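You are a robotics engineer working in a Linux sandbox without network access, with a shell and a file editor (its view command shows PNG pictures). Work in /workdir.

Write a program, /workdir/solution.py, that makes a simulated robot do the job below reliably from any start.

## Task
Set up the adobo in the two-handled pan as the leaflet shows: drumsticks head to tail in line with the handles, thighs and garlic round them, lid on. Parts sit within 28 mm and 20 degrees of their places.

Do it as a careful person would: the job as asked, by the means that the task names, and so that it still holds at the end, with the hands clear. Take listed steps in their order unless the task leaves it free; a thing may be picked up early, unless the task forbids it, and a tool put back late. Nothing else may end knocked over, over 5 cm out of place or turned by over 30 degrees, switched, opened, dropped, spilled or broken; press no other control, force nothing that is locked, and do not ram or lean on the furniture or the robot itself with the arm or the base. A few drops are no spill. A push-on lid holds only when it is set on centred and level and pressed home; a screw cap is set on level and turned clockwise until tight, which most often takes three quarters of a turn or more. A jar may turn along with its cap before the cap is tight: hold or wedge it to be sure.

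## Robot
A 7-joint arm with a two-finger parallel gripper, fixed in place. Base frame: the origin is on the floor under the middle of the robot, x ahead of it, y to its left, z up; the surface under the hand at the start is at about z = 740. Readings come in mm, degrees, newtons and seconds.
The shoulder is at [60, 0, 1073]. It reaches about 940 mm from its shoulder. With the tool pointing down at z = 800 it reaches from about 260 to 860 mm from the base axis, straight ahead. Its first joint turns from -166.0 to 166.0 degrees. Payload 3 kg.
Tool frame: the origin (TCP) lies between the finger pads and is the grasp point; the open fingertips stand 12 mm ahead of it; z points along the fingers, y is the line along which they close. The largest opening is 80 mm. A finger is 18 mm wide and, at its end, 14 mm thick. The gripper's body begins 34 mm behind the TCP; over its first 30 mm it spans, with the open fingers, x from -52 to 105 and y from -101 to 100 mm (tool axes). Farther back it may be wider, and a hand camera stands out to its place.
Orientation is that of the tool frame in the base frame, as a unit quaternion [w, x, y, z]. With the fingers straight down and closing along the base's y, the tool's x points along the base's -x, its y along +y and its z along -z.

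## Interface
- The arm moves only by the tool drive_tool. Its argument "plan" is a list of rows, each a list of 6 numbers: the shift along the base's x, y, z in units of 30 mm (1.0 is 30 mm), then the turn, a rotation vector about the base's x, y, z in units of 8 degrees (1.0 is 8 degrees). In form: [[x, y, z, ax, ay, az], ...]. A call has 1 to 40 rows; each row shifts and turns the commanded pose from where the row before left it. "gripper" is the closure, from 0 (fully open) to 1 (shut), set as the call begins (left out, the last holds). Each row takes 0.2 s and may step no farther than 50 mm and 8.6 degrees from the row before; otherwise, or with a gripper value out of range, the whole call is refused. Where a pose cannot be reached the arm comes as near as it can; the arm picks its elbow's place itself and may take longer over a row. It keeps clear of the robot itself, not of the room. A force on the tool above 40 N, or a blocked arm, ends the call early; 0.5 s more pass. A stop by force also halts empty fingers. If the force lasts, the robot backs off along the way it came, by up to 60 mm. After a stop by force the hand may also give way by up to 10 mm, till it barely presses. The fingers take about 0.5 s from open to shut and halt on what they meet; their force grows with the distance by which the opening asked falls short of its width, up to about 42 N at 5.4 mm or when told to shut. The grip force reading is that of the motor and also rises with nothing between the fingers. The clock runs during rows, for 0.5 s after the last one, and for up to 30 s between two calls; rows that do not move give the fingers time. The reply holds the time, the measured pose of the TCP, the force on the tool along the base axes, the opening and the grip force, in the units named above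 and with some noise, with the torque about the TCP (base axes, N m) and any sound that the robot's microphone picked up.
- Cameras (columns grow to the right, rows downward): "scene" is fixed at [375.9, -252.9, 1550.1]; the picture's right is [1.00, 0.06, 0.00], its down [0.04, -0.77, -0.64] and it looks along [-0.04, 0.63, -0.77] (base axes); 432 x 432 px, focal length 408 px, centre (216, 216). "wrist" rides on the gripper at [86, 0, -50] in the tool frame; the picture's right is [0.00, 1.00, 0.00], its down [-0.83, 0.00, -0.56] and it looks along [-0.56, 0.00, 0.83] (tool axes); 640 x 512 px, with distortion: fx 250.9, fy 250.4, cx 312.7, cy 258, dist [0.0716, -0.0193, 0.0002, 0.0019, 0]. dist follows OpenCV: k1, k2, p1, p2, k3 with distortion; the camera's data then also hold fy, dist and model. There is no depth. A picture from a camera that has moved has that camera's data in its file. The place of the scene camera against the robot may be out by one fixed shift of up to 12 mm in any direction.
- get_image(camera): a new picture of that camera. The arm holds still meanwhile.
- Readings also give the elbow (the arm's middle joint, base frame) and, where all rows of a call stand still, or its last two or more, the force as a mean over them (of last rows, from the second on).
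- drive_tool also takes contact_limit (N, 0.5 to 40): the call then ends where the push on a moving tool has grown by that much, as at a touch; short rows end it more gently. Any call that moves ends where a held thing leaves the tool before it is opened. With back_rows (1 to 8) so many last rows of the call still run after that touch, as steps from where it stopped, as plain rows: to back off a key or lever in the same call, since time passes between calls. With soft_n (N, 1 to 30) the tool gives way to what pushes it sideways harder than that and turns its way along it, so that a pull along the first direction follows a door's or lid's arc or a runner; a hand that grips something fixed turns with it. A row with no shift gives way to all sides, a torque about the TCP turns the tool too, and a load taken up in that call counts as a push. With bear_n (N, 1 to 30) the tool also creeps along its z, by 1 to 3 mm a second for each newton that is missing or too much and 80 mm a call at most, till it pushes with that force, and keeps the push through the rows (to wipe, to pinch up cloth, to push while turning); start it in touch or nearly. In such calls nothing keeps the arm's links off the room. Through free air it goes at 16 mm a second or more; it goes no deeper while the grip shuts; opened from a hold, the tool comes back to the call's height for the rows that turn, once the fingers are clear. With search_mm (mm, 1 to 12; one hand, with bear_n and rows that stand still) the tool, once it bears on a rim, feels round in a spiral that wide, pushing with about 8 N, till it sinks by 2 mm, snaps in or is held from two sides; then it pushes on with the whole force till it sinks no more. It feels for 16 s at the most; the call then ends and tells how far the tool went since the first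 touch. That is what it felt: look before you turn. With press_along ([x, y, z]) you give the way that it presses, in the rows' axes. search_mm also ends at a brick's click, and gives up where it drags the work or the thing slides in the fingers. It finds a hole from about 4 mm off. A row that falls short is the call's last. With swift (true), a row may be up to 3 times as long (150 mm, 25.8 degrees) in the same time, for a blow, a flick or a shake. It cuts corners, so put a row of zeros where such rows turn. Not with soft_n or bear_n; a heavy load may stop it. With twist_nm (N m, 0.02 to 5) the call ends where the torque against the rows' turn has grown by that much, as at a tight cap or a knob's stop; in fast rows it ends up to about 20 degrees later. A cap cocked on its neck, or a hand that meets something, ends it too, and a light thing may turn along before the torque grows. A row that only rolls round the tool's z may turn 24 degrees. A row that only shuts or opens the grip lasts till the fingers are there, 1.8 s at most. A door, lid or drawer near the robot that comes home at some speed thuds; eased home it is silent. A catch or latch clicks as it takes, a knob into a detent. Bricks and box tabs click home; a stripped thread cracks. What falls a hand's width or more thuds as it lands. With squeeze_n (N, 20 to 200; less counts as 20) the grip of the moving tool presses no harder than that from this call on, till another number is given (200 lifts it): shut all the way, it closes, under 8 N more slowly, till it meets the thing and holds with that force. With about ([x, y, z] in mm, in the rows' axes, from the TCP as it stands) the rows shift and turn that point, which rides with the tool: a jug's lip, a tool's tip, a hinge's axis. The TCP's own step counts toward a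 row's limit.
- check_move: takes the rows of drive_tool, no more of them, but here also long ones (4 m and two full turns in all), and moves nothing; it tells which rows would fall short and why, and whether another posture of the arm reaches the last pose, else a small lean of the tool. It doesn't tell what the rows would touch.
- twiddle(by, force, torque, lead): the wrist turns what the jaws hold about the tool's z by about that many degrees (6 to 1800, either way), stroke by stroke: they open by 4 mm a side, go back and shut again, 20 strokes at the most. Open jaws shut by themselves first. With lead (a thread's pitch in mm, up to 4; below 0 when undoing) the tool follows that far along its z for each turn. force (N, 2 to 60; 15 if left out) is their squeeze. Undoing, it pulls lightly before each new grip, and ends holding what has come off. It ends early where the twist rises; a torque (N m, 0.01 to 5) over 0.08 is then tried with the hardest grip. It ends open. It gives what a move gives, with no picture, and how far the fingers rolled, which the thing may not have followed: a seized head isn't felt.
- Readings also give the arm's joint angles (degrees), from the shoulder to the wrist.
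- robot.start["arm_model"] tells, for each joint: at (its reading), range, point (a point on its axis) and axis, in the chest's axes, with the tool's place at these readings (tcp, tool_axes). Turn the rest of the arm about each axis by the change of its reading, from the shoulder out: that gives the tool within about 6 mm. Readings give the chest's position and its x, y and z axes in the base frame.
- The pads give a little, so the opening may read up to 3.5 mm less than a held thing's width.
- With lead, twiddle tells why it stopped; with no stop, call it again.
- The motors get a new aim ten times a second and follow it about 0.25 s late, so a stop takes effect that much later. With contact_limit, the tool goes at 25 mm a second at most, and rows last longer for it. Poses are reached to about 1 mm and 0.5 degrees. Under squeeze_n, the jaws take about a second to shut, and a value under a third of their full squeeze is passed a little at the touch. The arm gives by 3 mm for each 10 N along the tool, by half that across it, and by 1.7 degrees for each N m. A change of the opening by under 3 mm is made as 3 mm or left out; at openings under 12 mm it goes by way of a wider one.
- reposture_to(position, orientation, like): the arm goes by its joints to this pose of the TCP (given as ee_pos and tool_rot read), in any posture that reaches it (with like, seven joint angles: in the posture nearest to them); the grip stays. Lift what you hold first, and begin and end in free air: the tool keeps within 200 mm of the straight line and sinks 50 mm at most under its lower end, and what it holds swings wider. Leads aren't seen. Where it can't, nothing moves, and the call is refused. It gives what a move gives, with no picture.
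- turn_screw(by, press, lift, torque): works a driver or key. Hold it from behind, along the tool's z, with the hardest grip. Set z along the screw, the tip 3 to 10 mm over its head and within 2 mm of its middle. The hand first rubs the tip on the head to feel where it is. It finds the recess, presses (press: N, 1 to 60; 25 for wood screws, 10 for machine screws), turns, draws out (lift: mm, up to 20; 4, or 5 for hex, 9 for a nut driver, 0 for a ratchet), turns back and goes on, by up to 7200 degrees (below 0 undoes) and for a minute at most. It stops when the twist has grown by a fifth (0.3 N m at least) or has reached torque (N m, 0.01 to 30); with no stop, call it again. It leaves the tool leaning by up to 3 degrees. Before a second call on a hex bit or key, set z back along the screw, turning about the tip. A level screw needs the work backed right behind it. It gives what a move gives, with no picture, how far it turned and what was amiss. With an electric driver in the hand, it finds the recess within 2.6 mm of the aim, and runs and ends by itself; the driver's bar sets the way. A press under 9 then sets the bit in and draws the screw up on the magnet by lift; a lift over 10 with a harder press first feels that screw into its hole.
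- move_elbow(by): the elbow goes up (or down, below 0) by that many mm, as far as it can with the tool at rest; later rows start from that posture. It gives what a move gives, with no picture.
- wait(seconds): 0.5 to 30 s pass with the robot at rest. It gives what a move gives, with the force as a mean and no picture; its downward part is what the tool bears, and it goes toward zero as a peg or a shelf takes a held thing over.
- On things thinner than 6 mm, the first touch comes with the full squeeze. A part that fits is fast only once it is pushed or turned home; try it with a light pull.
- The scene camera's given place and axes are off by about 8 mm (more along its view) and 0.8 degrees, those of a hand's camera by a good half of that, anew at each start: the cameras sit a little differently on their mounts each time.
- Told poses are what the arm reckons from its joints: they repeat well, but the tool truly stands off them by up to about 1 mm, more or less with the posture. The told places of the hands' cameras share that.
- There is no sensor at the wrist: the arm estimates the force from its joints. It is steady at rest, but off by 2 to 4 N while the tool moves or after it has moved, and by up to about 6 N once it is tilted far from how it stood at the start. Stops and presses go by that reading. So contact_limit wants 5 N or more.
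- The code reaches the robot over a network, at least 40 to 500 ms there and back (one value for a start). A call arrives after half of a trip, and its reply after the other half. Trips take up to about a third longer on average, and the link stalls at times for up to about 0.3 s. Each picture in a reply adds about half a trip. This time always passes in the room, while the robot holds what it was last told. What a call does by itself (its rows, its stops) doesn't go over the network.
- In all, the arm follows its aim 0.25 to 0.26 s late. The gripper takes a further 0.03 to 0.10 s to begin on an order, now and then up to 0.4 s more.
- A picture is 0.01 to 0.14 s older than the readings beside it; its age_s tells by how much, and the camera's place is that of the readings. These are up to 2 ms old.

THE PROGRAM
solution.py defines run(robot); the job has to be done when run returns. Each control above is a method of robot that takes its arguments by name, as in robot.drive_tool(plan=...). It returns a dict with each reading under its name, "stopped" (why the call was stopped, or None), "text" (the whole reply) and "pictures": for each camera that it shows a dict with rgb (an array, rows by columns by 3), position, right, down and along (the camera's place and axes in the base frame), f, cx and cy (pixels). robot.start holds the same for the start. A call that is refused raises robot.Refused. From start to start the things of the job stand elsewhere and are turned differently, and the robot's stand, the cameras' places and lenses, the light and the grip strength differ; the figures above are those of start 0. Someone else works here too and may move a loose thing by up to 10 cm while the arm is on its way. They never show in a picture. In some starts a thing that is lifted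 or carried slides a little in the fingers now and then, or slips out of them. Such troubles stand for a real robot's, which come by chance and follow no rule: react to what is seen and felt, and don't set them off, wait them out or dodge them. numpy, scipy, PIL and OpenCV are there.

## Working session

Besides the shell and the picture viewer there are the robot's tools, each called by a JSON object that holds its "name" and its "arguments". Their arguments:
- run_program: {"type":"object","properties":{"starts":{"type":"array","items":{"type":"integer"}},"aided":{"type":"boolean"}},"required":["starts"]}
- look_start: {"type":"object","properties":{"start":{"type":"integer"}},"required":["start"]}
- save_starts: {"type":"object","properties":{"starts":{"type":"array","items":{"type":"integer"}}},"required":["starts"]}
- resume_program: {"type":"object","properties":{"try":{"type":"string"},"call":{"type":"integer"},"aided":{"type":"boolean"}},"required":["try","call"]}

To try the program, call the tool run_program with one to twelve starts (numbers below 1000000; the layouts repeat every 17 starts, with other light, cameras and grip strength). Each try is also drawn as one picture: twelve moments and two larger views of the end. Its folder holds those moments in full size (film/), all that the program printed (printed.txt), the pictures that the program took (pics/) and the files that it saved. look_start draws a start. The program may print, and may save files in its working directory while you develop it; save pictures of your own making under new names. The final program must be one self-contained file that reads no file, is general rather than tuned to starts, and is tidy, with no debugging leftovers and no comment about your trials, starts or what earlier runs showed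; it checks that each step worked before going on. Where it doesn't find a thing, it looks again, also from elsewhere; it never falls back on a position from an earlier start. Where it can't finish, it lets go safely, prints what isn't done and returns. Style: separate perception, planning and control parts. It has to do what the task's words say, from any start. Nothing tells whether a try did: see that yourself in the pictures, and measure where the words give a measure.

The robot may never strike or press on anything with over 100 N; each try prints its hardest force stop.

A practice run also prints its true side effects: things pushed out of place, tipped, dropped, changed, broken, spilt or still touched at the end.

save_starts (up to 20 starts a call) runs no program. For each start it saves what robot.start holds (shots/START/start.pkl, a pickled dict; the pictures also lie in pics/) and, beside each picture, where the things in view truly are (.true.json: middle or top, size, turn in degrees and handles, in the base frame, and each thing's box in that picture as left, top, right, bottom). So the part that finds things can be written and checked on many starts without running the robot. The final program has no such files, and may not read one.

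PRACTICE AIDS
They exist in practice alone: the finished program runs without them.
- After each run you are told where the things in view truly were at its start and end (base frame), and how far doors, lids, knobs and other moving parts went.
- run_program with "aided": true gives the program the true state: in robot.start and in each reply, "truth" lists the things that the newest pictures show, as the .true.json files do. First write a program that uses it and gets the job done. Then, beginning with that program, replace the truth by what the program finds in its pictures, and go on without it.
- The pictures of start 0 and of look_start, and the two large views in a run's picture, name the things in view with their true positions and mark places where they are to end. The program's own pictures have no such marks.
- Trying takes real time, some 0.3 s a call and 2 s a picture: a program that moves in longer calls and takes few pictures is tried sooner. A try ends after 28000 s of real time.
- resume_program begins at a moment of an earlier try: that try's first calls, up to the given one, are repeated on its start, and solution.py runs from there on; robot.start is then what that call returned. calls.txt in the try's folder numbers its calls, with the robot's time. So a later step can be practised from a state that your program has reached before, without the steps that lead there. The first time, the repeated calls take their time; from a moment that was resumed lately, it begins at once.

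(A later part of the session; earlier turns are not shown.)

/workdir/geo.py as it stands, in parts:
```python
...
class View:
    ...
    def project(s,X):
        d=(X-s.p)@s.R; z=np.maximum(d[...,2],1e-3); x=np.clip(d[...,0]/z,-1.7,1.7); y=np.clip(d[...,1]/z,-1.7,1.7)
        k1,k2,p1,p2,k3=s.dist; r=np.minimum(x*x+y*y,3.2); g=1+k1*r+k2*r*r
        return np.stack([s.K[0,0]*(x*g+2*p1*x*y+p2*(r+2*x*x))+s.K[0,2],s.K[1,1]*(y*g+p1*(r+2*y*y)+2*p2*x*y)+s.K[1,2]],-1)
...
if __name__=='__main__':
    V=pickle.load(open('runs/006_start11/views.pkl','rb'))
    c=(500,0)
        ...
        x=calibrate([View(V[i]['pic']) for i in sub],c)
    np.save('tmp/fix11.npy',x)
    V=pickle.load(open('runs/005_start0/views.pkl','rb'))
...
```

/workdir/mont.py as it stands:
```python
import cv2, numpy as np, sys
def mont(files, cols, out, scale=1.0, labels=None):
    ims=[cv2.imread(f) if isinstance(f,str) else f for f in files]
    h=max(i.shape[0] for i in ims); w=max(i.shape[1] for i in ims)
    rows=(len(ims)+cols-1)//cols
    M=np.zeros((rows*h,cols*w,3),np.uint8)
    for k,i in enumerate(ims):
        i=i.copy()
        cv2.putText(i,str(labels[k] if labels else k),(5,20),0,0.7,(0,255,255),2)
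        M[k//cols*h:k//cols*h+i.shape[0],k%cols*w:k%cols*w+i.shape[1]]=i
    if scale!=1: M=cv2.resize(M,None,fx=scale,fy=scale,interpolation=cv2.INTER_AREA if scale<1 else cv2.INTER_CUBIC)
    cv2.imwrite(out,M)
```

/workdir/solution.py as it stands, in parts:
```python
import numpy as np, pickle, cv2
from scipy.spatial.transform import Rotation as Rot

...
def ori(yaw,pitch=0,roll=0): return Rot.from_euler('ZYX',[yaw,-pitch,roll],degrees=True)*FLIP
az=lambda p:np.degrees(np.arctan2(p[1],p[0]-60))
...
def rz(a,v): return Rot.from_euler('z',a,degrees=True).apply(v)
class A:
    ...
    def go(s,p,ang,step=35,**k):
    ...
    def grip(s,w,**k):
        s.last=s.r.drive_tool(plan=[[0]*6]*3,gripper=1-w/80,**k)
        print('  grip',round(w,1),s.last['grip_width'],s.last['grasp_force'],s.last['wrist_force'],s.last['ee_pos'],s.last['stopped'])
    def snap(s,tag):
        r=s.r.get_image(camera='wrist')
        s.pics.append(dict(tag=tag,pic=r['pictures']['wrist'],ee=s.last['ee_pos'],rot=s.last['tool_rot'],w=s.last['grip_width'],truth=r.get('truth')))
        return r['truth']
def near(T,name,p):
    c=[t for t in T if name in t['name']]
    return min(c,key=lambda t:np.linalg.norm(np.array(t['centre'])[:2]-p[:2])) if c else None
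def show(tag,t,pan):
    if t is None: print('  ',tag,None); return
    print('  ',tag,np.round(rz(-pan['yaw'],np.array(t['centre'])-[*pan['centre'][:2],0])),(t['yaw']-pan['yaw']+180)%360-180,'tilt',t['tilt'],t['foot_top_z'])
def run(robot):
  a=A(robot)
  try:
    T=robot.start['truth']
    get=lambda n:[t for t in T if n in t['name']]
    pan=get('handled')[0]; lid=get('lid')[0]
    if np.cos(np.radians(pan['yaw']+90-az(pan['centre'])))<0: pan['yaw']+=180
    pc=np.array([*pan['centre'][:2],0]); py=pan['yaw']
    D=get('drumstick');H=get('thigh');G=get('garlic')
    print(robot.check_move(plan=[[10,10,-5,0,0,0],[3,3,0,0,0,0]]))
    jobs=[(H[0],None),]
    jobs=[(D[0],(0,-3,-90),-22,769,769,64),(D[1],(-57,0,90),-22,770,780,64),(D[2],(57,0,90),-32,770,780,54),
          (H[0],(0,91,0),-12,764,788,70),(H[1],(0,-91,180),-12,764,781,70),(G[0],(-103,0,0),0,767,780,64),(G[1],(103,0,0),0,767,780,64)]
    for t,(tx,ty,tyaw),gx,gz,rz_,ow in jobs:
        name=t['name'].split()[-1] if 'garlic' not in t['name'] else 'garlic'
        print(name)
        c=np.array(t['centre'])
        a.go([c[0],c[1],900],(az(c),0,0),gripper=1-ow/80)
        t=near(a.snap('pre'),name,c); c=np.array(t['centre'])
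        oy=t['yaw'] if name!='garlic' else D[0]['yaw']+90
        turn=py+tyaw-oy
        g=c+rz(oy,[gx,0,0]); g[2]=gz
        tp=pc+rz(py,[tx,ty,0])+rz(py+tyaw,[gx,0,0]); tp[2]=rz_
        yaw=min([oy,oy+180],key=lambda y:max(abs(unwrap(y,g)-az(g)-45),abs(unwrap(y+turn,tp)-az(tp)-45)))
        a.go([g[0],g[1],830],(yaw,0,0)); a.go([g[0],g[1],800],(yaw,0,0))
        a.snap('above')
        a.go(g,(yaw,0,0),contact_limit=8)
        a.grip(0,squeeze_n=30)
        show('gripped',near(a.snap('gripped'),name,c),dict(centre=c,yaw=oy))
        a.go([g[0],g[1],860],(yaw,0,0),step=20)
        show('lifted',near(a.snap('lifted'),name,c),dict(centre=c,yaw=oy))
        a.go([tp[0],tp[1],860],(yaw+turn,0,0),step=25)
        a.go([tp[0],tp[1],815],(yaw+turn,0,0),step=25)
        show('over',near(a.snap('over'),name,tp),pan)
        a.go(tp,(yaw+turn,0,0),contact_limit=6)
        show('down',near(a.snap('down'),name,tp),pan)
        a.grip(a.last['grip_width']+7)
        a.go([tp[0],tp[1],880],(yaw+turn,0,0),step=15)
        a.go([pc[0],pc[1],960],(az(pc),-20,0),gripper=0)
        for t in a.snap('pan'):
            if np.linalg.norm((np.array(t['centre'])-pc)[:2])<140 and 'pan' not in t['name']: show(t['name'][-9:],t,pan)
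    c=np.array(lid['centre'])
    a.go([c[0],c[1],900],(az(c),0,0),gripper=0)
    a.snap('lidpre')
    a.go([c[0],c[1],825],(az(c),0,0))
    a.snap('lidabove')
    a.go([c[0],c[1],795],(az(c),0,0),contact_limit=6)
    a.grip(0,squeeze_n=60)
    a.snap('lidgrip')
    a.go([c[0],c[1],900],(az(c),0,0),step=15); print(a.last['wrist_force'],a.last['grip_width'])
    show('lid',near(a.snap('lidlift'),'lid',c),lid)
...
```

{"name": "run_program", "arguments": {"starts": [11], "aided": true}}

```text
start 11: the program ran to its end; ended at 266 s after 150 calls; force stops 0; side effects: none; picture: runs/007_start11/film.png
truly, at the start (base frame, mm): two handled pan middle [506.0, 193.0, 775.0], turned -92.0 degrees; seasoned chicken drumstick middle [385.0, -75.0, 763.0], turned -94.0 degrees; seasoned chicken drumstick middle [459.0, -79.0, 763.0], turned -94.0 degrees; seasoned chicken drumstick middle [533.0, -84.0, 763.0], turned -94.0 degrees; seasoned chicken thigh middle [606.0, -79.0, 761.0], turned -4.0 degrees; whole garlic head middle [389.0, -183.0, 764.0], turned -94.0 degrees; seasoned chicken thigh middle [601.0, -169.0, 761.0], turned -4.0 degrees; whole garlic head middle [504.0, -192.0, 764.0], turned -123.0 degrees; knobbed pan lid middle [479.0, 594.0, 771.0], turned -144.0 degrees; white enamel tray middle [504.0, -118.0, 747.0], turned -94.0 degrees
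truly, at the end (base frame, mm): two handled pan middle [508.0, 194.0, 775.0], turned -92.0 degrees; seasoned chicken drumstick middle [494.0, 191.0, 763.0], turned 178.0 degrees; seasoned chicken drumstick middle [512.0, 251.0, 763.0], turned -3.0 degrees; seasoned chicken drumstick middle [506.0, 135.0, 763.0], turned 0.0 degrees; seasoned chicken thigh middle [597.0, 192.0, 761.0], turned -87.0 degrees; whole garlic head middle [509.0, 296.0, 764.0], turned 179.0 degrees; seasoned chicken thigh middle [406.0, 195.0, 761.0], turned 97.0 degrees; whole garlic head middle [503.0, 90.0, 764.0], turned 149.0 degrees; knobbed pan lid middle [507.0, 193.0, 835.0], turned -145.0 degrees; adobo leaflet middle [853.0, 154.0, 873.0], turned -84.0 degrees; white enamel tray middle [504.0, -118.0, 747.0], turned -94.0 degrees
]
   down [  1. -90. 788.] -177.0 tilt 2 [770.0, 806.0]
  grip 55.4 55.1 0.0 [1.4, 1.3, 1.8] [415.6, 184.8, 793.3] None
   drumstick [  2. -12. 763.] -90.0 tilt 3 [742.0, 784.0]
   drumstick [-58.   4. 763.] 89.0 tilt 3 [742.0, 784.0]
   drumstick [ 58.   2. 763.] 92.0 tilt 3 [742.0, 784.0]
   ken thigh [ -2.  91. 761.] 5.0 tilt 0 [744.0, 778.0]
   ken thigh [   1. -100.  761.] -171.0 tilt 0 [744.0, 778.0]
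garlic
  grip 0 41.2 24.9 [-1.7, 0.6, 1.1] [388.7, -183.8, 766.9] None
   gripped [  0.  -1. 765.] -89.0 tilt 1 [744.0, 786.0]
   lifted [  1.   0. 858.] -90.0 tilt 1 [837.0, 879.0]
   over [-102.    1.  812.] -89.0 tilt 1 [791.0, 833.0]
   down [-103.    0.  778.] -89.0 tilt 1 [758.0, 799.0]
  grip 48.2 48.1 0.2 [0.1, 2.3, -0.6] [509.1, 296.1, 780.7] None
   drumstick [  2. -12. 763.] -90.0 tilt 3 [742.0, 784.0]
   drumstick [-58.   4. 763.] 89.0 tilt 3 [742.0, 784.0]
   drumstick [ 58.   2. 763.] 92.0 tilt 3 [742.0, 784.0]
   ken thigh [ -2.  91. 761.] 5.0 tilt 0 [744.0, 778.0]
   rlic head [-103.   -1.  764.] -89.0 tilt 0 [744.0, 785.0]
   ken thigh [   1. -100.  761.] -171.0 tilt 0 [744.0, 778.0]
garlic
  grip 0 41.5 25.6 [-0.8, -0.8, -0.1] [504.1, -192.5, 766.3] None
   gripped [  0.  -1. 765.] -119.0 tilt 1 [744.0, 786.0]
   lifted [  0.  -1. 859.] -119.0 tilt 1 [838.0, 880.0]
   over [103.   1. 813.] -119.0 tilt 1 [792.0, 834.0]
   down [103.   1. 779.] -119.0 tilt 1 [758.0, 799.0]
  grip 48.5 48.4 0.0 [-1.1, 0.0, 2.5] [502.0, 89.3, 780.6] None
   drumstick [  2. -12. 763.] -90.0 tilt 3 [742.0, 784.0]
   drumstick [-58.   4. 763.] 89.0 tilt 3 [742.0, 784.0]
   drumstick [ 58.   2. 763.] 92.0 tilt 3 [742.0, 784.0]
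   ken thigh [ -2.  91. 761.] 5.0 tilt 0 [744.0, 778.0]
   rlic head [-103.   -1.  764.] -89.0 tilt 0 [744.0, 785.0]
   ken thigh [   1. -100.  761.] -171.0 tilt 0 [744.0, 778.0]
   rlic head [103.   1. 764.] -119.0 tilt 0 [744.0, 785.0]
  grip 0 39.4 40.3 [-0.8, 0.4, -1.0] [478.7, 594.4, 794.6] None
[-1.3, 0.9, -5.3] 39.4
   lid [  0.   0. 877.] -1.0 tilt 0 [845.0, 909.0]
   lid [ -1.  -0. 877.] -53.0 tilt 1 [844.0, 911.0]
  go [506. 193. 840.] [506.5, 192.9, 858.3] stopped in row 2: the force on the tool changed by as much as was asked; the commanded pose now lies on the row's line, as far along as the tool got [-0.9, -1.0, 0.5] [5.8, 12.2, 16.7, 140.3, -7.2, 27.9, -26.2]
   lid [ -0.   1. 835.] -53.0 tilt 0 [804.0, 867.0]
  grip 80 80.0 0.0 [0.6, 1.0, -0.9] [505.5, 193.3, 858.4] None
   lid [ -0.   1. 835.] -53.0 tilt 0 [804.0, 867.0]
```

```bash
cd /workdir; cp solution.py explore2.py; head -62 runs/007_start11/printed.txt | cut -c1-330 | grep -v "^   drumstick"; python3 -c "
from mont import *
import pickle
V=pickle.load(open('runs/007_start11/views.pkl','rb'))
print([(i,v['tag']) for i,v in enumerate(V)][::7], len(V))
mont([V[i]['pic']['rgb'][...,::-1] for i in (1,3,19,24,26,31,38,48,50,52,54,55)],4,'tmp/a.png',0.7)"
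```

```text
{'stopped': None, 'text': 'every row is in reach', 'every row is in reach': '', 'truth': [{'name': 'two handled pan', 'centre': [506.0, 193.0, 775.0], 'size': [294.0, 364.0, 71.0], 'yaw': -92.0, 'tilt': 0, 'foot_top_z': [740.0, 811.0]}, {'name': 'seasoned chicken drumstick', 'centre': [385.0, -75.0, 763.0], 'size': [122.0, 47.0,
drumstick
  grip 0 42.9 22.7 [1.0, -1.3, 1.2] [386.4, -53.0, 768.8] None
   gripped [  0.   0. 763.] 0.0 tilt 2 [742.0, 783.0]
   lifted [  0.   0. 854.] 0.0 tilt 3 [834.0, 875.0]
   over [  0.  -2. 810.] -90.0 tilt 3 [789.0, 831.0]
   down [  1.  -2. 763.] -90.0 tilt 2 [742.0, 784.0]
  grip 49.9 49.9 0.1 [-1.0, 3.1, -0.3] [524.8, 191.5, 769.3] None
drumstick
  grip 0 43.2 23.6 [-1.8, 1.0, 0.9] [460.5, -57.0, 769.9] None
   gripped [  1.   1. 763.] 0.0 tilt 2 [742.0, 784.0]
   lifted [ -0.   1. 853.] 0.0 tilt 2 [832.0, 874.0]
   over [-56.   1. 808.] 89.0 tilt 3 [787.0, 829.0]
   down [-57.   2. 772.] 89.0 tilt 3 [751.0, 793.0]
  grip 50.2 50.2 0.2 [0.9, 0.0, -0.8] [486.7, 251.4, 779.6] None
drumstick
  grip 0 42.6 26.7 [-0.9, 2.7, 0.9] [534.7, -52.4, 769.6] None
   gripped [  0.   0. 763.] 0.0 tilt 3 [742.0, 784.0]
   lifted [ -0.   2. 852.] 1.0 tilt 6 [829.0, 875.0]
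   over [ 57.  -0. 805.] 90.0 tilt 9 [778.0, 832.0]
   down [ 57.   1. 770.] 90.0 tilt 9 [743.0, 797.0]
  grip 49.3 49.3 0.0 [-2.0, 2.3, 0.4] [471.9, 136.6, 780.2] None
thigh
  grip 0 48.1 24.0 [0.1, -1.2, 0.6] [599.2, -80.7, 764.1] None
   gripped [ -2.   1. 761.] 5.0 tilt 1 [744.0, 779.0]
   lifted [ -1.   1. 857.] 5.0 tilt 1 [839.0, 875.0]
   over [ -2.  93. 812.] 5.0 tilt 1 [794.0, 830.0]
   down [ -2.  94. 786.] 5.0 tilt 1 [768.0, 803.0]
  grip 55.1 55.1 0.1 [-0.1, 0.2, 2.1] [597.8, 201.9, 788.4] None
   ken thigh [ -2.  94. 761.] 5.0 tilt 0 [744.0, 778.0]
thigh
  grip 0 48.4 23.5 [0.2, 0.7, 3.0] [589.0, -168.3, 766.3] None
   gripped [ -1.   1. 761.] 3.0 tilt 2 [743.0, 779.0]
   lifted [ -1.   1. 853.] 2.0 tilt 2 [835.0, 872.0]
   over [  1. -91. 810.] -177.0 tilt 2 [792.0, 828.0]
  go [415. 184. 781.] [416.0, 184.3, 792.9] stopped in row 1: the force on the tool changed by as much as was asked; the commanded pose now lies on the row's line, as far along as the tool got [0.0, 0.1, 1.0] [-3.2, 16.0, 24.2, 153.4, -29.2, 13.4, -39.6]
   down [  1. -90. 788.] -177.0 tilt 2 [770.0, 806.0]
  grip 55.4 55.1 0.0 [1.4, 1.3, 1.8] [415.6, 184.8, 793.3] None
   ken thigh [ -2.  91. 761.] 5.0 tilt 0 [744.0, 778.0]
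   ken thigh [   1. -100.  761.] -171.0 tilt 0 [744.0, 778.0]
garlic
  grip 0 41.2 24.9 [-1.7, 0.6, 1.1] [388.7, -183.8, 766.9] None
   gripped [  0.  -1. 765.] -89.0 tilt 1 [744.0, 786.0]
   lifted [  1.   0. 858.] -90.0 tilt 1 [837.0, 879.0]
   over [-102.    1.  812.] -89.0 tilt 1 [791.0, 833.0]
   down [-103.    0.  778.] -89.0 tilt 1 [758.0, 799.0]
  grip 48.2 48.1 0.2 [0.1, 2.3, -0.6] [509.1, 296.1, 780.7] None
[(0, 'pre'), (7, 'pre'), (14, 'pre'), (21, 'pre'), (28, 'pre'), (35, 'pre'), (42, 'pre'), (49, 'lidpre')] 56
```

View /workdir/tmp/a.png

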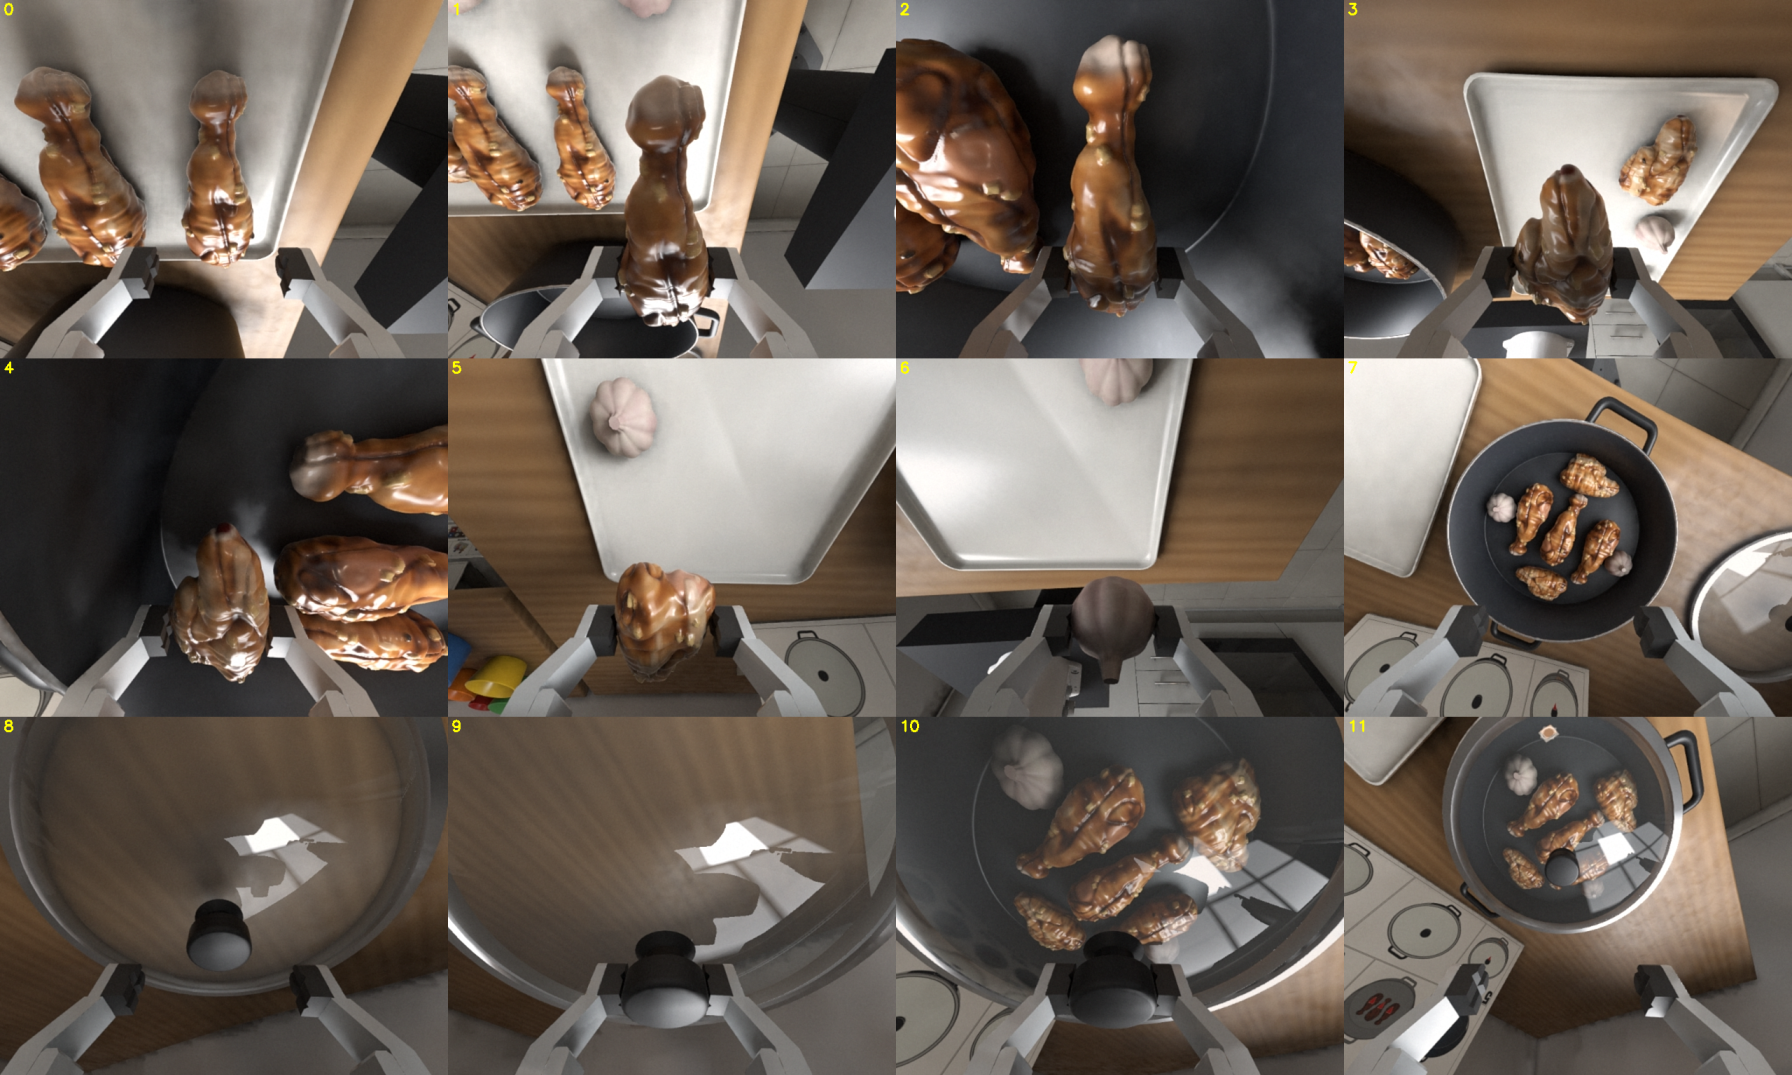

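```bash
cd /workdir
python3 - <<'E'
import pickle,numpy as np,cv2
from geo import *
V=pickle.load(open('runs/007_start11/views.pkl','rb'))
for i in range(19,36):
    T=V[i]['truth']
    print(i,V[i]['tag'],[ (t['name'][-5:],t['centre'][:2]) for t in T if 'handled' in t['name'] or ('drum' in t['name'] and abs(t['centre'][1]-192)<15)])
fix=np.load('tmp/fix11.npy')
# finger side face rectified onto the tool plane x=+9
v=View(V[55]['pic'],fix); q=V[55]['rot']; R=Rot.from_quat([q[1],q[2],q[3],q[0]]).as_matrix()
y,z=np.meshgrid(np.arange(0,90,.125),np.arange(-45,20,.125))
ims=[]
for sg in (1,-1):
  X=np.stack([np.full_like(y,9),sg*y,z],-1)@R.T+V[55]['ee']
  m=v.project(X).astype(np.float32); im=cv2.convertScaleAbs(cv2.remap(v.rgb[...,::-1].copy(),m[...,0],m[...,1],cv2.INTER_CUBIC),alpha=1.5)
  for k in range(0,90,10): cv2.line(im,(k*8,0),(k*8,600),(255,200,0)); cv2.putText(im,str(k),(k*8+2,12),0,.45,(0,0,255))
  for k in range(-40,20,10): cv2.line(im,(0,(k+45)*8),(800,(k+45)*8),(255,200,0)); cv2.putText(im,str(k),(2,(k+45)*8),0,.45,(0,0,255))
  ims.append(im[:,160:])
cv2.imwrite('tmp/a.png',np.hstack(ims))
# pan radial profile
V=pickle.load(open('runs/006_start11/views.pkl','rb'))
v=View(V[0]['pic'],fix); print(v.p)
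for z,rs in ((811,np.arange(138,152)),(744,np.arange(120,136))):
    a=np.radians(np.arange(0,360,1.)); r,a=np.meshgrid(rs,a)
    m=v.project(np.stack([506+r*np.cos(a),193+r*np.sin(a),np.full(r.shape,z)],-1)).astype(np.float32)
    g=cv2.remap(v.rgb,m[...,0],m[...,1],cv2.INTER_LINEAR).mean(-1)
    print(rs); print(g.reshape(4,90,-1).mean(1).round().astype(int))
E
```

```text
19 down [('d pan', [506.0, 193.0]), ('stick', [503.0, 193.0])]
20 pan [('d pan', [506.0, 193.0]), ('stick', [503.0, 193.0])]
21 pre [('d pan', [506.0, 193.0]), ('stick', [503.0, 193.0])]
22 above [('d pan', [506.0, 193.0]), ('stick', [503.0, 193.0])]
23 gripped [('d pan', [506.0, 193.0]), ('stick', [503.0, 193.0])]
24 lifted [('d pan', [506.0, 193.0]), ('stick', [503.0, 193.0])]
25 over [('d pan', [506.0, 193.0]), ('stick', [503.0, 193.0])]
26 down [('d pan', [506.0, 193.0]), ('stick', [504.0, 193.0])]
27 pan [('d pan', [512.0, 194.0]), ('stick', [492.0, 190.0])]
28 pre [('d pan', [512.0, 194.0]), ('stick', [492.0, 190.0])]
29 above [('d pan', [512.0, 194.0]), ('stick', [492.0, 190.0])]
30 gripped [('d pan', [512.0, 194.0]), ('stick', [492.0, 190.0])]
31 lifted [('d pan', [512.0, 194.0]), ('stick', [492.0, 190.0])]
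32 over [('d pan', [512.0, 194.0]), ('stick', [492.0, 190.0])]
33 down [('d pan', [512.0, 194.0]), ('stick', [492.0, 190.0])]
34 pan [('d pan', [508.0, 194.0]), ('stick', [494.0, 191.0])]
35 pre [('d pan', [508.0, 194.0]), ('stick', [494.0, 191.0])]
[ 458.86961063  174.03909967 1127.41677003]
[138 139 140 141 142 143 144 145 146 147 148 149 150 151]
[[ 29  29  30  31  39  56  79  99 108 105  94  84  81  81]
 [ 22  23  24  25  26  27  35  65 119 160 155 138 133 133]
 [ 60  61  61  62  64  81 118 140 130 104  87  86  87  89]
 [ 57  58  58  63  87 127 143 115  75  54  49  50  50  49]]
[120 121 122 123 124 125 126 127 128 129 130 131 132 133 134 135]
[[33 32 32 31 31 30 29 25 20 16 13 11 11 12 12 13]
 [40 38 37 35 34 33 32 31 26 18 12  9  9  9 10 10]
 [56 56 55 54 54 55 58 64 59 47 41 40 41 43 44 45]
 [40 39 39 38 38 43 51 56 48 40 37 37 38 39 40 41]]
```

View /workdir/tmp/a.png

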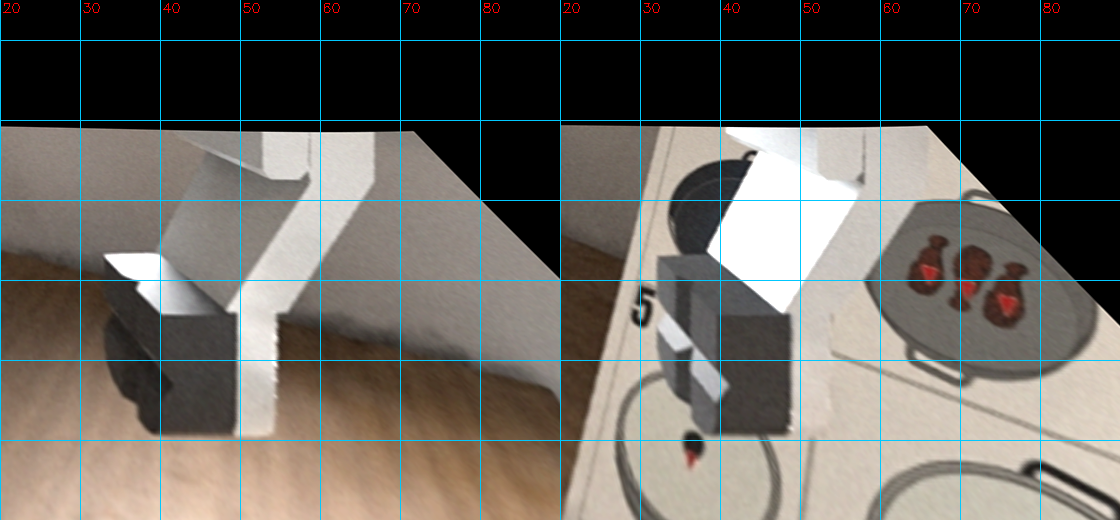

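```bash
cd /workdir
python3 - <<'E'
s=open('explore2.py').read()
s=s.replace("import numpy as np, pickle, cv2\n","import numpy as np, pickle, cv2, builtins\nLOG=open('log.txt','w')\ndef print(*a): builtins.print(*a,file=LOG,flush=True)\n")
s=s.replace("    print(robot.check_move(plan=[[10,10,-5,0,0,0],[3,3,0,0,0,0]]))\n","""    p=np.array(a.last['ee_pos']); a.go([p[0],p[1],1080],(az(p),0,0))
    seq=[-15,35,85] if az(p)<35 else [85,35,-15]
    for z in seq:
        q=np.array([60,0,1080])+rz(z,[490,0,0])
        a.go((np.array(a.last['ee_pos'])+q)/2*[1.05,1.05,1],(az((np.array(a.last['ee_pos'])+q)/2),-5,0))
        a.go(q,(z,-5,0)); a.snap('survey')
    food=np.mean([t['centre'] for t in D+H+G],0)
    def look(tag,target,yaw,pitch,dist,side=0):
        R=ori(yaw,pitch); p=np.array(target)-R.apply([-0.39,0,0.92])*dist-R.apply([86,side,-50])
        a.go(p,(yaw,pitch,0)); return a.snap(tag)
    look('pantop',pan['centre'],az(pc),-20,330)
    look('tray',food,az(food)+80,-5,270)
    look('tray',food,az(food)-60,-10,270)
    look('tray',food,az(food),-22,270,-35)
    look('tray',food,az(food),-22,270,35)
""")
s=s.replace("(H[0],(0,91,0),-12,764,788,70),(H[1],(0,-91,180),-12,764,781,70)","(H[0],(0,92,0),-12,766,798,70),(H[1],(0,-93,180),-12,766,798,70)")
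s=s.replace("(D[0],(0,-3,-90)","(D[0],(0,-1,-90)")
s=s.replace("        a.go([tp[0],tp[1],815],(yaw+turn,0,0),step=25)\n","""        roll=0
        if name=='thigh': roll=10*np.sign(np.dot(rz(yaw+turn,[0,1,0]),tp-pc))
        a.go([tp[0],tp[1],825],(yaw+turn,0,roll),step=25)
""")
s=s.replace("a.go(tp,(yaw+turn,0,0),contact_limit=6)","a.go(tp,(yaw+turn,0,roll),contact_limit=6)")
s=s.replace("a.go([tp[0],tp[1],880],(yaw+turn,0,0),step=15)","a.go([tp[0],tp[1],880],(yaw+turn,0,roll),step=15)")
s=s.replace("a.grip(a.last['grip_width']+7)","a.grip(min(80,a.last['grip_width']+6))")
s=s.replace("t=near(a.snap('pre'),name,c); c=np.array(t['centre'])","t=near(a.snap('pre'),name,c) or t; print('  moved',np.array(t['centre'])-c); c=np.array(t['centre'])")
s=s.replace("        a.go([pc[0],pc[1],960],(az(pc),-20,0),gripper=0)\n        for t in a.snap('pan'):\n","        a.go([pc[0],pc[1],960],(az(pc),-20,0),gripper=0)\n        T=a.snap('pan'); n=near(T,'handled',pc); print('  pan moved',np.array(n['centre'][:2])-pc[:2]); pc=np.array([*n['centre'][:2],0]); pan['centre']=n['centre']\n        for t in T:\n")
i=s.index("    c=np.array(lid['centre'])\n")
s=s[:i]+"""    a.go(np.array(a.last['ee_pos'])+rz(az(pc),[0,60,0]),(az(pc),-20,0)); a.snap('pan2')
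    c=np.array(lid['centre']); pt=float(np.clip((np.hypot(c[0]-60,c[1])-770)/3.2,0,25)); o=(az(c),pt,0)
    a.go(c*[1,1,0]+rz(az(c),[-60,0,980]),o,gripper=0)
    lid=near(a.snap('lidfar'),'lid',c); print('lid moved',np.array(lid['centre'])-c); c=np.array(lid['centre'])
    a.go([c[0],c[1],900],o,gripper=0)
    a.snap('lidpre')
    a.go([c[0],c[1],825],o)
    a.snap('lidabove')
    a.go([c[0],c[1],794],o,contact_limit=6)
    a.grip(0,squeeze_n=60)
    a.snap('lidgrip')
    a.go([c[0],c[1],885],o,step=15); print(a.last['wrist_force'],a.last['grip_width'])
    show('lid',near(a.snap('lidlift'),'lid',c),lid)
    o=(az(pc),pt,0)
    a.go([pc[0],pc[1],885],o,step=20)
    show('lid',near(a.snap('lidover'),'lid',c),pan)
    a.go([pc[0],pc[1],850],o,contact_limit=10)
    show('lid',near(a.snap('liddown'),'lid',c),pan)
    a.grip(80)
    a.go([pc[0],pc[1],1000],o)
    show('lid',near(look('end',pan['centre'],az(pc),-20,330),'lid',c),pan)
  finally:
    pickle.dump(a.pics,open('views.pkl','wb'))
"""
s=s.replace("        show('gripped',near(a.snap('gripped'),name,c),dict(centre=c,yaw=oy))\n","")
open('solution.py','w').write(s)
E
cp solution.py explore3.py
```

```text
(no output)
```

{"name": "run_program", "arguments": {"starts": [1,2,4,5,6,7,8,9], "aided": true}}

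```text
start 1: the program ran to its end; ended at 277 s after 167 calls; force stops 0; side effects: none; picture: runs/008_start1/film.png
truly, at the start (base frame, mm): two handled pan middle [395.0, 464.0, 775.0], turned -45.0 degrees; seasoned chicken drumstick middle [497.0, 186.0, 763.0], turned -51.0 degrees; seasoned chicken drumstick middle [555.0, 232.0, 763.0], turned -51.0 degrees; seasoned chicken drumstick middle [612.0, 279.0, 763.0], turned -51.0 degrees; seasoned chicken thigh middle [663.0, 331.0, 761.0], turned 39.0 degrees; whole garlic head middle [573.0, 109.0, 764.0], turned -51.0 degrees; seasoned chicken thigh middle [720.0, 261.0, 761.0], turned 39.0 degrees; whole garlic head middle [643.0, 165.0, 764.0], turned -51.0 degrees; knobbed pan lid middle [122.0, 731.0, 771.0], turned 133.0 degrees; white enamel tray middle [614.0, 234.0, 747.0], turned -51.0 degrees
truly, at the end (base frame, mm): two handled pan middle [395.0, 464.0, 775.0], turned -45.0 degrees; seasoned chicken drumstick middle [394.0, 463.0, 763.0], turned -135.0 degrees; seasoned chicken drumstick middle [354.0, 504.0, 763.0], turned 45.0 degrees; seasoned chicken drumstick middle [435.0, 425.0, 763.0], turned 44.0 degrees; seasoned chicken thigh middle [464.0, 535.0, 761.0], turned -42.0 degrees; whole garlic head middle [321.0, 537.0, 764.0], turned -135.0 degrees; seasoned chicken thigh middle [325.0, 392.0, 761.0], turned 140.0 degrees; whole garlic head middle [468.0, 391.0, 764.0], turned -135.0 degrees; knobbed pan lid middle [396.0, 465.0, 835.0], turned 102.0 degrees; adobo leaflet middle [632.0, 706.0, 873.0], turned -32.0 degrees; white enamel tray middle [614.0, 234.0, 747.0], turned -51.0 degrees

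start 2: the program ran to its end; ended at 252 s after 167 calls; force stops 0; side effects: none; picture: runs/008_start2/film.png
truly, at the start (base frame, mm): two handled pan middle [335.0, 478.0, 775.0], turned -46.0 degrees; seasoned chicken drumstick middle [424.0, 166.0, 763.0], turned -45.0 degrees; seasoned chicken drumstick middle [488.0, 239.0, 763.0], turned -40.0 degrees; seasoned chicken drumstick middle [535.0, 296.0, 763.0], turned -40.0 degrees; seasoned chicken thigh middle [574.0, 358.0, 761.0], turned 50.0 degrees; whole garlic head middle [531.0, 122.0, 764.0], turned -40.0 degrees; seasoned chicken thigh middle [644.0, 301.0, 761.0], turned 50.0 degrees; whole garlic head middle [588.0, 191.0, 764.0], turned -40.0 degrees; knobbed pan lid middle [40.0, 715.0, 771.0], turned -118.0 degrees; white enamel tray middle [545.0, 252.0, 747.0], turned -40.0 degrees
truly, at the end (base frame, mm): two handled pan middle [335.0, 478.0, 775.0], turned -46.0 degrees; seasoned chicken drumstick middle [334.0, 477.0, 763.0], turned -136.0 degrees; seasoned chicken drumstick middle [296.0, 519.0, 763.0], turned 44.0 degrees; seasoned chicken drumstick middle [375.0, 437.0, 763.0], turned 44.0 degrees; seasoned chicken thigh middle [407.0, 549.0, 761.0], turned -42.0 degrees; whole garlic head middle [264.0, 552.0, 764.0], turned -130.0 degrees; seasoned chicken thigh middle [264.0, 408.0, 761.0], turned 136.0 degrees; whole garlic head middle [407.0, 403.0, 764.0], turned -131.0 degrees; knobbed pan lid middle [336.0, 479.0, 835.0], turned -149.0 degrees; adobo leaflet middle [552.0, 725.0, 873.0], turned -45.0 degrees; white enamel tray middle [545.0, 252.0, 747.0], turned -40.0 degrees

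start 4: the program ran to its end; ended at 257 s after 167 calls; force stops 0; side effects: none; picture: runs/008_start4/film.png
truly, at the start (base frame, mm): two handled pan middle [275.0, 429.0, 775.0], turned -41.0 degrees; seasoned chicken drumstick middle [384.0, 152.0, 763.0], turned -45.0 degrees; seasoned chicken drumstick middle [437.0, 204.0, 763.0], turned -45.0 degrees; seasoned chicken drumstick middle [489.0, 256.0, 763.0], turned -45.0 degrees; seasoned chicken thigh middle [534.0, 315.0, 761.0], turned 45.0 degrees; whole garlic head middle [439.0, 60.0, 765.0], turned 71.0 degrees; seasoned chicken thigh middle [598.0, 251.0, 761.0], turned 45.0 degrees; whole garlic head middle [553.0, 133.0, 765.0], turned -40.0 degrees; knobbed pan lid middle [-2.0, 699.0, 771.0], turned -92.0 degrees; adobo leaflet middle [458.0, 720.0, 873.0], turned -41.0 degrees; white enamel tray middle [495.0, 212.0, 747.0], turned -45.0 degrees
truly, at the end (base frame, mm): two handled pan middle [275.0, 429.0, 775.0], turned -41.0 degrees; seasoned chicken drumstick middle [274.0, 427.0, 763.0], turned -131.0 degrees; seasoned chicken drumstick middle [232.0, 466.0, 763.0], turned 48.0 degrees; seasoned chicken drumstick middle [318.0, 392.0, 763.0], turned 49.0 degrees; seasoned chicken thigh middle [338.0, 504.0, 761.0], turned -35.0 degrees; whole garlic head middle [196.0, 497.0, 764.0], turned -15.0 degrees; seasoned chicken thigh middle [211.0, 352.0, 761.0], turned 143.0 degrees; whole garlic head middle [352.0, 361.0, 764.0], turned -125.0 degrees; knobbed pan lid middle [275.0, 429.0, 835.0], turned -123.0 degrees; adobo leaflet middle [458.0, 720.0, 873.0], turned -41.0 degrees; white enamel tray middle [495.0, 212.0, 747.0], turned -45.0 degrees

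start 5: the program ran to its end; ended at 273 s after 167 calls; force stops 0; side effects: none; picture: runs/008_start5/film.png
truly, at the start (base frame, mm): two handled pan middle [320.0, 527.0, 775.0], turned 139.0 degrees; seasoned chicken drumstick middle [431.0, 251.0, 763.0], turned -52.0 degrees; seasoned chicken drumstick middle [489.0, 297.0, 763.0], turned -52.0 degrees; seasoned chicken drumstick middle [547.0, 342.0, 763.0], turned -52.0 degrees; seasoned chicken thigh middle [599.0, 395.0, 761.0], turned 38.0 degrees; whole garlic head middle [506.0, 173.0, 764.0], turned -52.0 degrees; seasoned chicken thigh middle [654.0, 324.0, 761.0], turned 38.0 degrees; whole garlic head middle [576.0, 228.0, 764.0], turned -52.0 degrees; knobbed pan lid middle [28.0, 798.0, 771.0], turned -178.0 degrees
truly, at the end (base frame, mm): two handled pan middle [320.0, 527.0, 775.0], turned 139.0 degrees; seasoned chicken drumstick middle [320.0, 527.0, 763.0], turned -131.0 degrees; seasoned chicken drumstick middle [278.0, 565.0, 763.0], turned 49.0 degrees; seasoned chicken drumstick middle [363.0, 489.0, 763.0], turned 48.0 degrees; seasoned chicken thigh middle [386.0, 604.0, 761.0], turned -37.0 degrees; whole garlic head middle [242.0, 595.0, 764.0], turned -131.0 degrees; seasoned chicken thigh middle [256.0, 451.0, 761.0], turned 142.0 degrees; whole garlic head middle [397.0, 460.0, 764.0], turned -131.0 degrees; knobbed pan lid middle [321.0, 528.0, 835.0], turned 154.0 degrees; adobo leaflet middle [483.0, 852.0, 873.0], turned -40.0 degrees; white enamel tray middle [548.0, 298.0, 747.0], turned -52.0 degrees

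start 6: the program ran to its end; ended at 320 s after 167 calls; force stops 0; side effects: none; picture: runs/008_start6/film.png
truly, at the start (base frame, mm): two handled pan middle [286.0, 431.0, 775.0], turned -42.0 degrees; seasoned chicken drumstick middle [395.0, 163.0, 763.0], turned -47.0 degrees; seasoned chicken drumstick middle [449.0, 213.0, 763.0], turned -47.0 degrees; seasoned chicken drumstick middle [504.0, 263.0, 763.0], turned -47.0 degrees; seasoned chicken thigh middle [551.0, 319.0, 761.0], turned 43.0 degrees; whole garlic head middle [478.0, 70.0, 764.0], turned -121.0 degrees; seasoned chicken thigh middle [612.0, 253.0, 761.0], turned 43.0 degrees; whole garlic head middle [542.0, 152.0, 764.0], turned -47.0 degrees; knobbed pan lid middle [4.0, 691.0, 771.0], turned -121.0 degrees; white enamel tray middle [508.0, 218.0, 747.0], turned -47.0 degrees
truly, at the end (base frame, mm): two handled pan middle [286.0, 431.0, 775.0], turned -42.0 degrees; seasoned chicken drumstick middle [285.0, 430.0, 763.0], turned -132.0 degrees; seasoned chicken drumstick middle [244.0, 468.0, 763.0], turned 48.0 degrees; seasoned chicken drumstick middle [328.0, 393.0, 763.0], turned 47.0 degrees; seasoned chicken thigh middle [353.0, 507.0, 761.0], turned -39.0 degrees; whole garlic head middle [208.0, 500.0, 764.0], turned 155.0 degrees; seasoned chicken thigh middle [220.0, 356.0, 761.0], turned 143.0 degrees; whole garlic head middle [362.0, 363.0, 764.0], turned -132.0 degrees; knobbed pan lid middle [286.0, 433.0, 835.0], turned -145.0 degrees; adobo leaflet middle [487.0, 721.0, 873.0], turned -50.0 degrees; white enamel tray middle [508.0, 218.0, 747.0], turned -47.0 degrees

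start 7: the program ran to its end; ended at 245 s after 167 calls; force stops 0; side effects: none; picture: runs/008_start7/film.png
truly, at the start (base frame, mm): two handled pan middle [389.0, 526.0, 775.0], turned -46.0 degrees; seasoned chicken drumstick middle [513.0, 247.0, 763.0], turned -40.0 degrees; seasoned chicken drumstick middle [561.0, 304.0, 763.0], turned -40.0 degrees; seasoned chicken drumstick middle [608.0, 361.0, 763.0], turned -40.0 degrees; seasoned chicken thigh middle [648.0, 422.0, 761.0], turned 50.0 degrees; whole garlic head middle [579.0, 167.0, 764.0], turned 160.0 degrees; seasoned chicken thigh middle [717.0, 365.0, 761.0], turned 50.0 degrees; whole garlic head middle [660.0, 255.0, 764.0], turned -40.0 degrees; knobbed pan lid middle [98.0, 808.0, 771.0], turned -136.0 degrees
truly, at the end (base frame, mm): two handled pan middle [389.0, 526.0, 775.0], turned -46.0 degrees; seasoned chicken drumstick middle [388.0, 526.0, 763.0], turned -136.0 degrees; seasoned chicken drumstick middle [350.0, 567.0, 763.0], turned 43.0 degrees; seasoned chicken drumstick middle [431.0, 486.0, 763.0], turned 43.0 degrees; seasoned chicken thigh middle [460.0, 595.0, 761.0], turned -42.0 degrees; whole garlic head middle [317.0, 601.0, 764.0], turned 64.0 degrees; seasoned chicken thigh middle [318.0, 456.0, 761.0], turned 135.0 degrees; whole garlic head middle [461.0, 452.0, 764.0], turned -136.0 degrees; knobbed pan lid middle [390.0, 528.0, 835.0], turned -165.0 degrees; adobo leaflet middle [624.0, 749.0, 873.0], turned -44.0 degrees; white enamel tray middle [618.0, 317.0, 747.0], turned -40.0 degrees

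start 8: the program ran to its end; ended at 227 s after 167 calls; force stops 0; side effects: none; picture: runs/008_start8/film.png
truly, at the start (base frame, mm): two handled pan middle [360.0, 421.0, 775.0], turned -44.0 degrees; seasoned chicken drumstick middle [469.0, 149.0, 763.0], turned -44.0 degrees; seasoned chicken drumstick middle [521.0, 202.0, 763.0], turned -44.0 degrees; seasoned chicken drumstick middle [572.0, 255.0, 763.0], turned -44.0 degrees; seasoned chicken thigh middle [616.0, 314.0, 761.0], turned 46.0 degrees; whole garlic head middle [568.0, 84.0, 764.0], turned -82.0 degrees; seasoned chicken thigh middle [681.0, 252.0, 761.0], turned 46.0 degrees; whole garlic head middle [617.0, 147.0, 764.0], turned -44.0 degrees; knobbed pan lid middle [73.0, 664.0, 771.0], turned -164.0 degrees
truly, at the end (base frame, mm): two handled pan middle [360.0, 421.0, 775.0], turned -44.0 degrees; seasoned chicken drumstick middle [359.0, 420.0, 763.0], turned -134.0 degrees; seasoned chicken drumstick middle [319.0, 461.0, 763.0], turned 46.0 degrees; seasoned chicken drumstick middle [401.0, 382.0, 763.0], turned 46.0 degrees; seasoned chicken thigh middle [428.0, 492.0, 761.0], turned -42.0 degrees; whole garlic head middle [286.0, 492.0, 764.0], turned -172.0 degrees; seasoned chicken thigh middle [293.0, 349.0, 761.0], turned 151.0 degrees; whole garlic head middle [434.0, 350.0, 764.0], turned -134.0 degrees; knobbed pan lid middle [360.0, 421.0, 835.0], turned 162.0 degrees; adobo leaflet middle [655.0, 639.0, 873.0], turned -63.0 degrees; white enamel tray middle [579.0, 211.0, 747.0], turned -44.0 degrees

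start 9: the program ran to its end; ended at 263 s after 167 calls; force stops 0; side effects: none; picture: runs/008_start9/film.png
truly, at the start (base frame, mm): two handled pan middle [315.0, 547.0, 775.0], turned -49.0 degrees; seasoned chicken drumstick middle [401.0, 243.0, 763.0], turned -43.0 degrees; seasoned chicken drumstick middle [452.0, 297.0, 763.0], turned -43.0 degrees; seasoned chicken drumstick middle [503.0, 351.0, 763.0], turned -43.0 degrees; seasoned chicken thigh middle [546.0, 410.0, 761.0], turned 47.0 degrees; whole garlic head middle [506.0, 193.0, 764.0], turned -15.0 degrees; seasoned chicken thigh middle [611.0, 348.0, 761.0], turned 47.0 degrees; whole garlic head middle [549.0, 242.0, 764.0], turned -43.0 degrees; knobbed pan lid middle [84.0, 816.0, 771.0], turned 135.0 degrees
truly, at the end (base frame, mm): two handled pan middle [315.0, 547.0, 775.0], turned -49.0 degrees; seasoned chicken drumstick middle [314.0, 547.0, 763.0], turned -140.0 degrees; seasoned chicken drumstick middle [279.0, 588.0, 763.0], turned 40.0 degrees; seasoned chicken drumstick middle [353.0, 503.0, 763.0], turned 39.0 degrees; seasoned chicken thigh middle [572.0, 410.0, 761.0], turned 61.0 degrees; whole garlic head middle [247.0, 625.0, 764.0], turned -111.0 degrees; seasoned chicken thigh middle [606.0, 354.0, 761.0], turned 48.0 degrees; whole garlic head middle [382.0, 469.0, 764.0], turned -139.0 degrees; knobbed pan lid middle [314.0, 545.0, 835.0], turned 111.0 degrees; adobo leaflet middle [621.0, 735.0, 873.0], turned -41.0 degrees; white enamel tray middle [510.0, 306.0, 747.0], turned -43.0 degrees
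```

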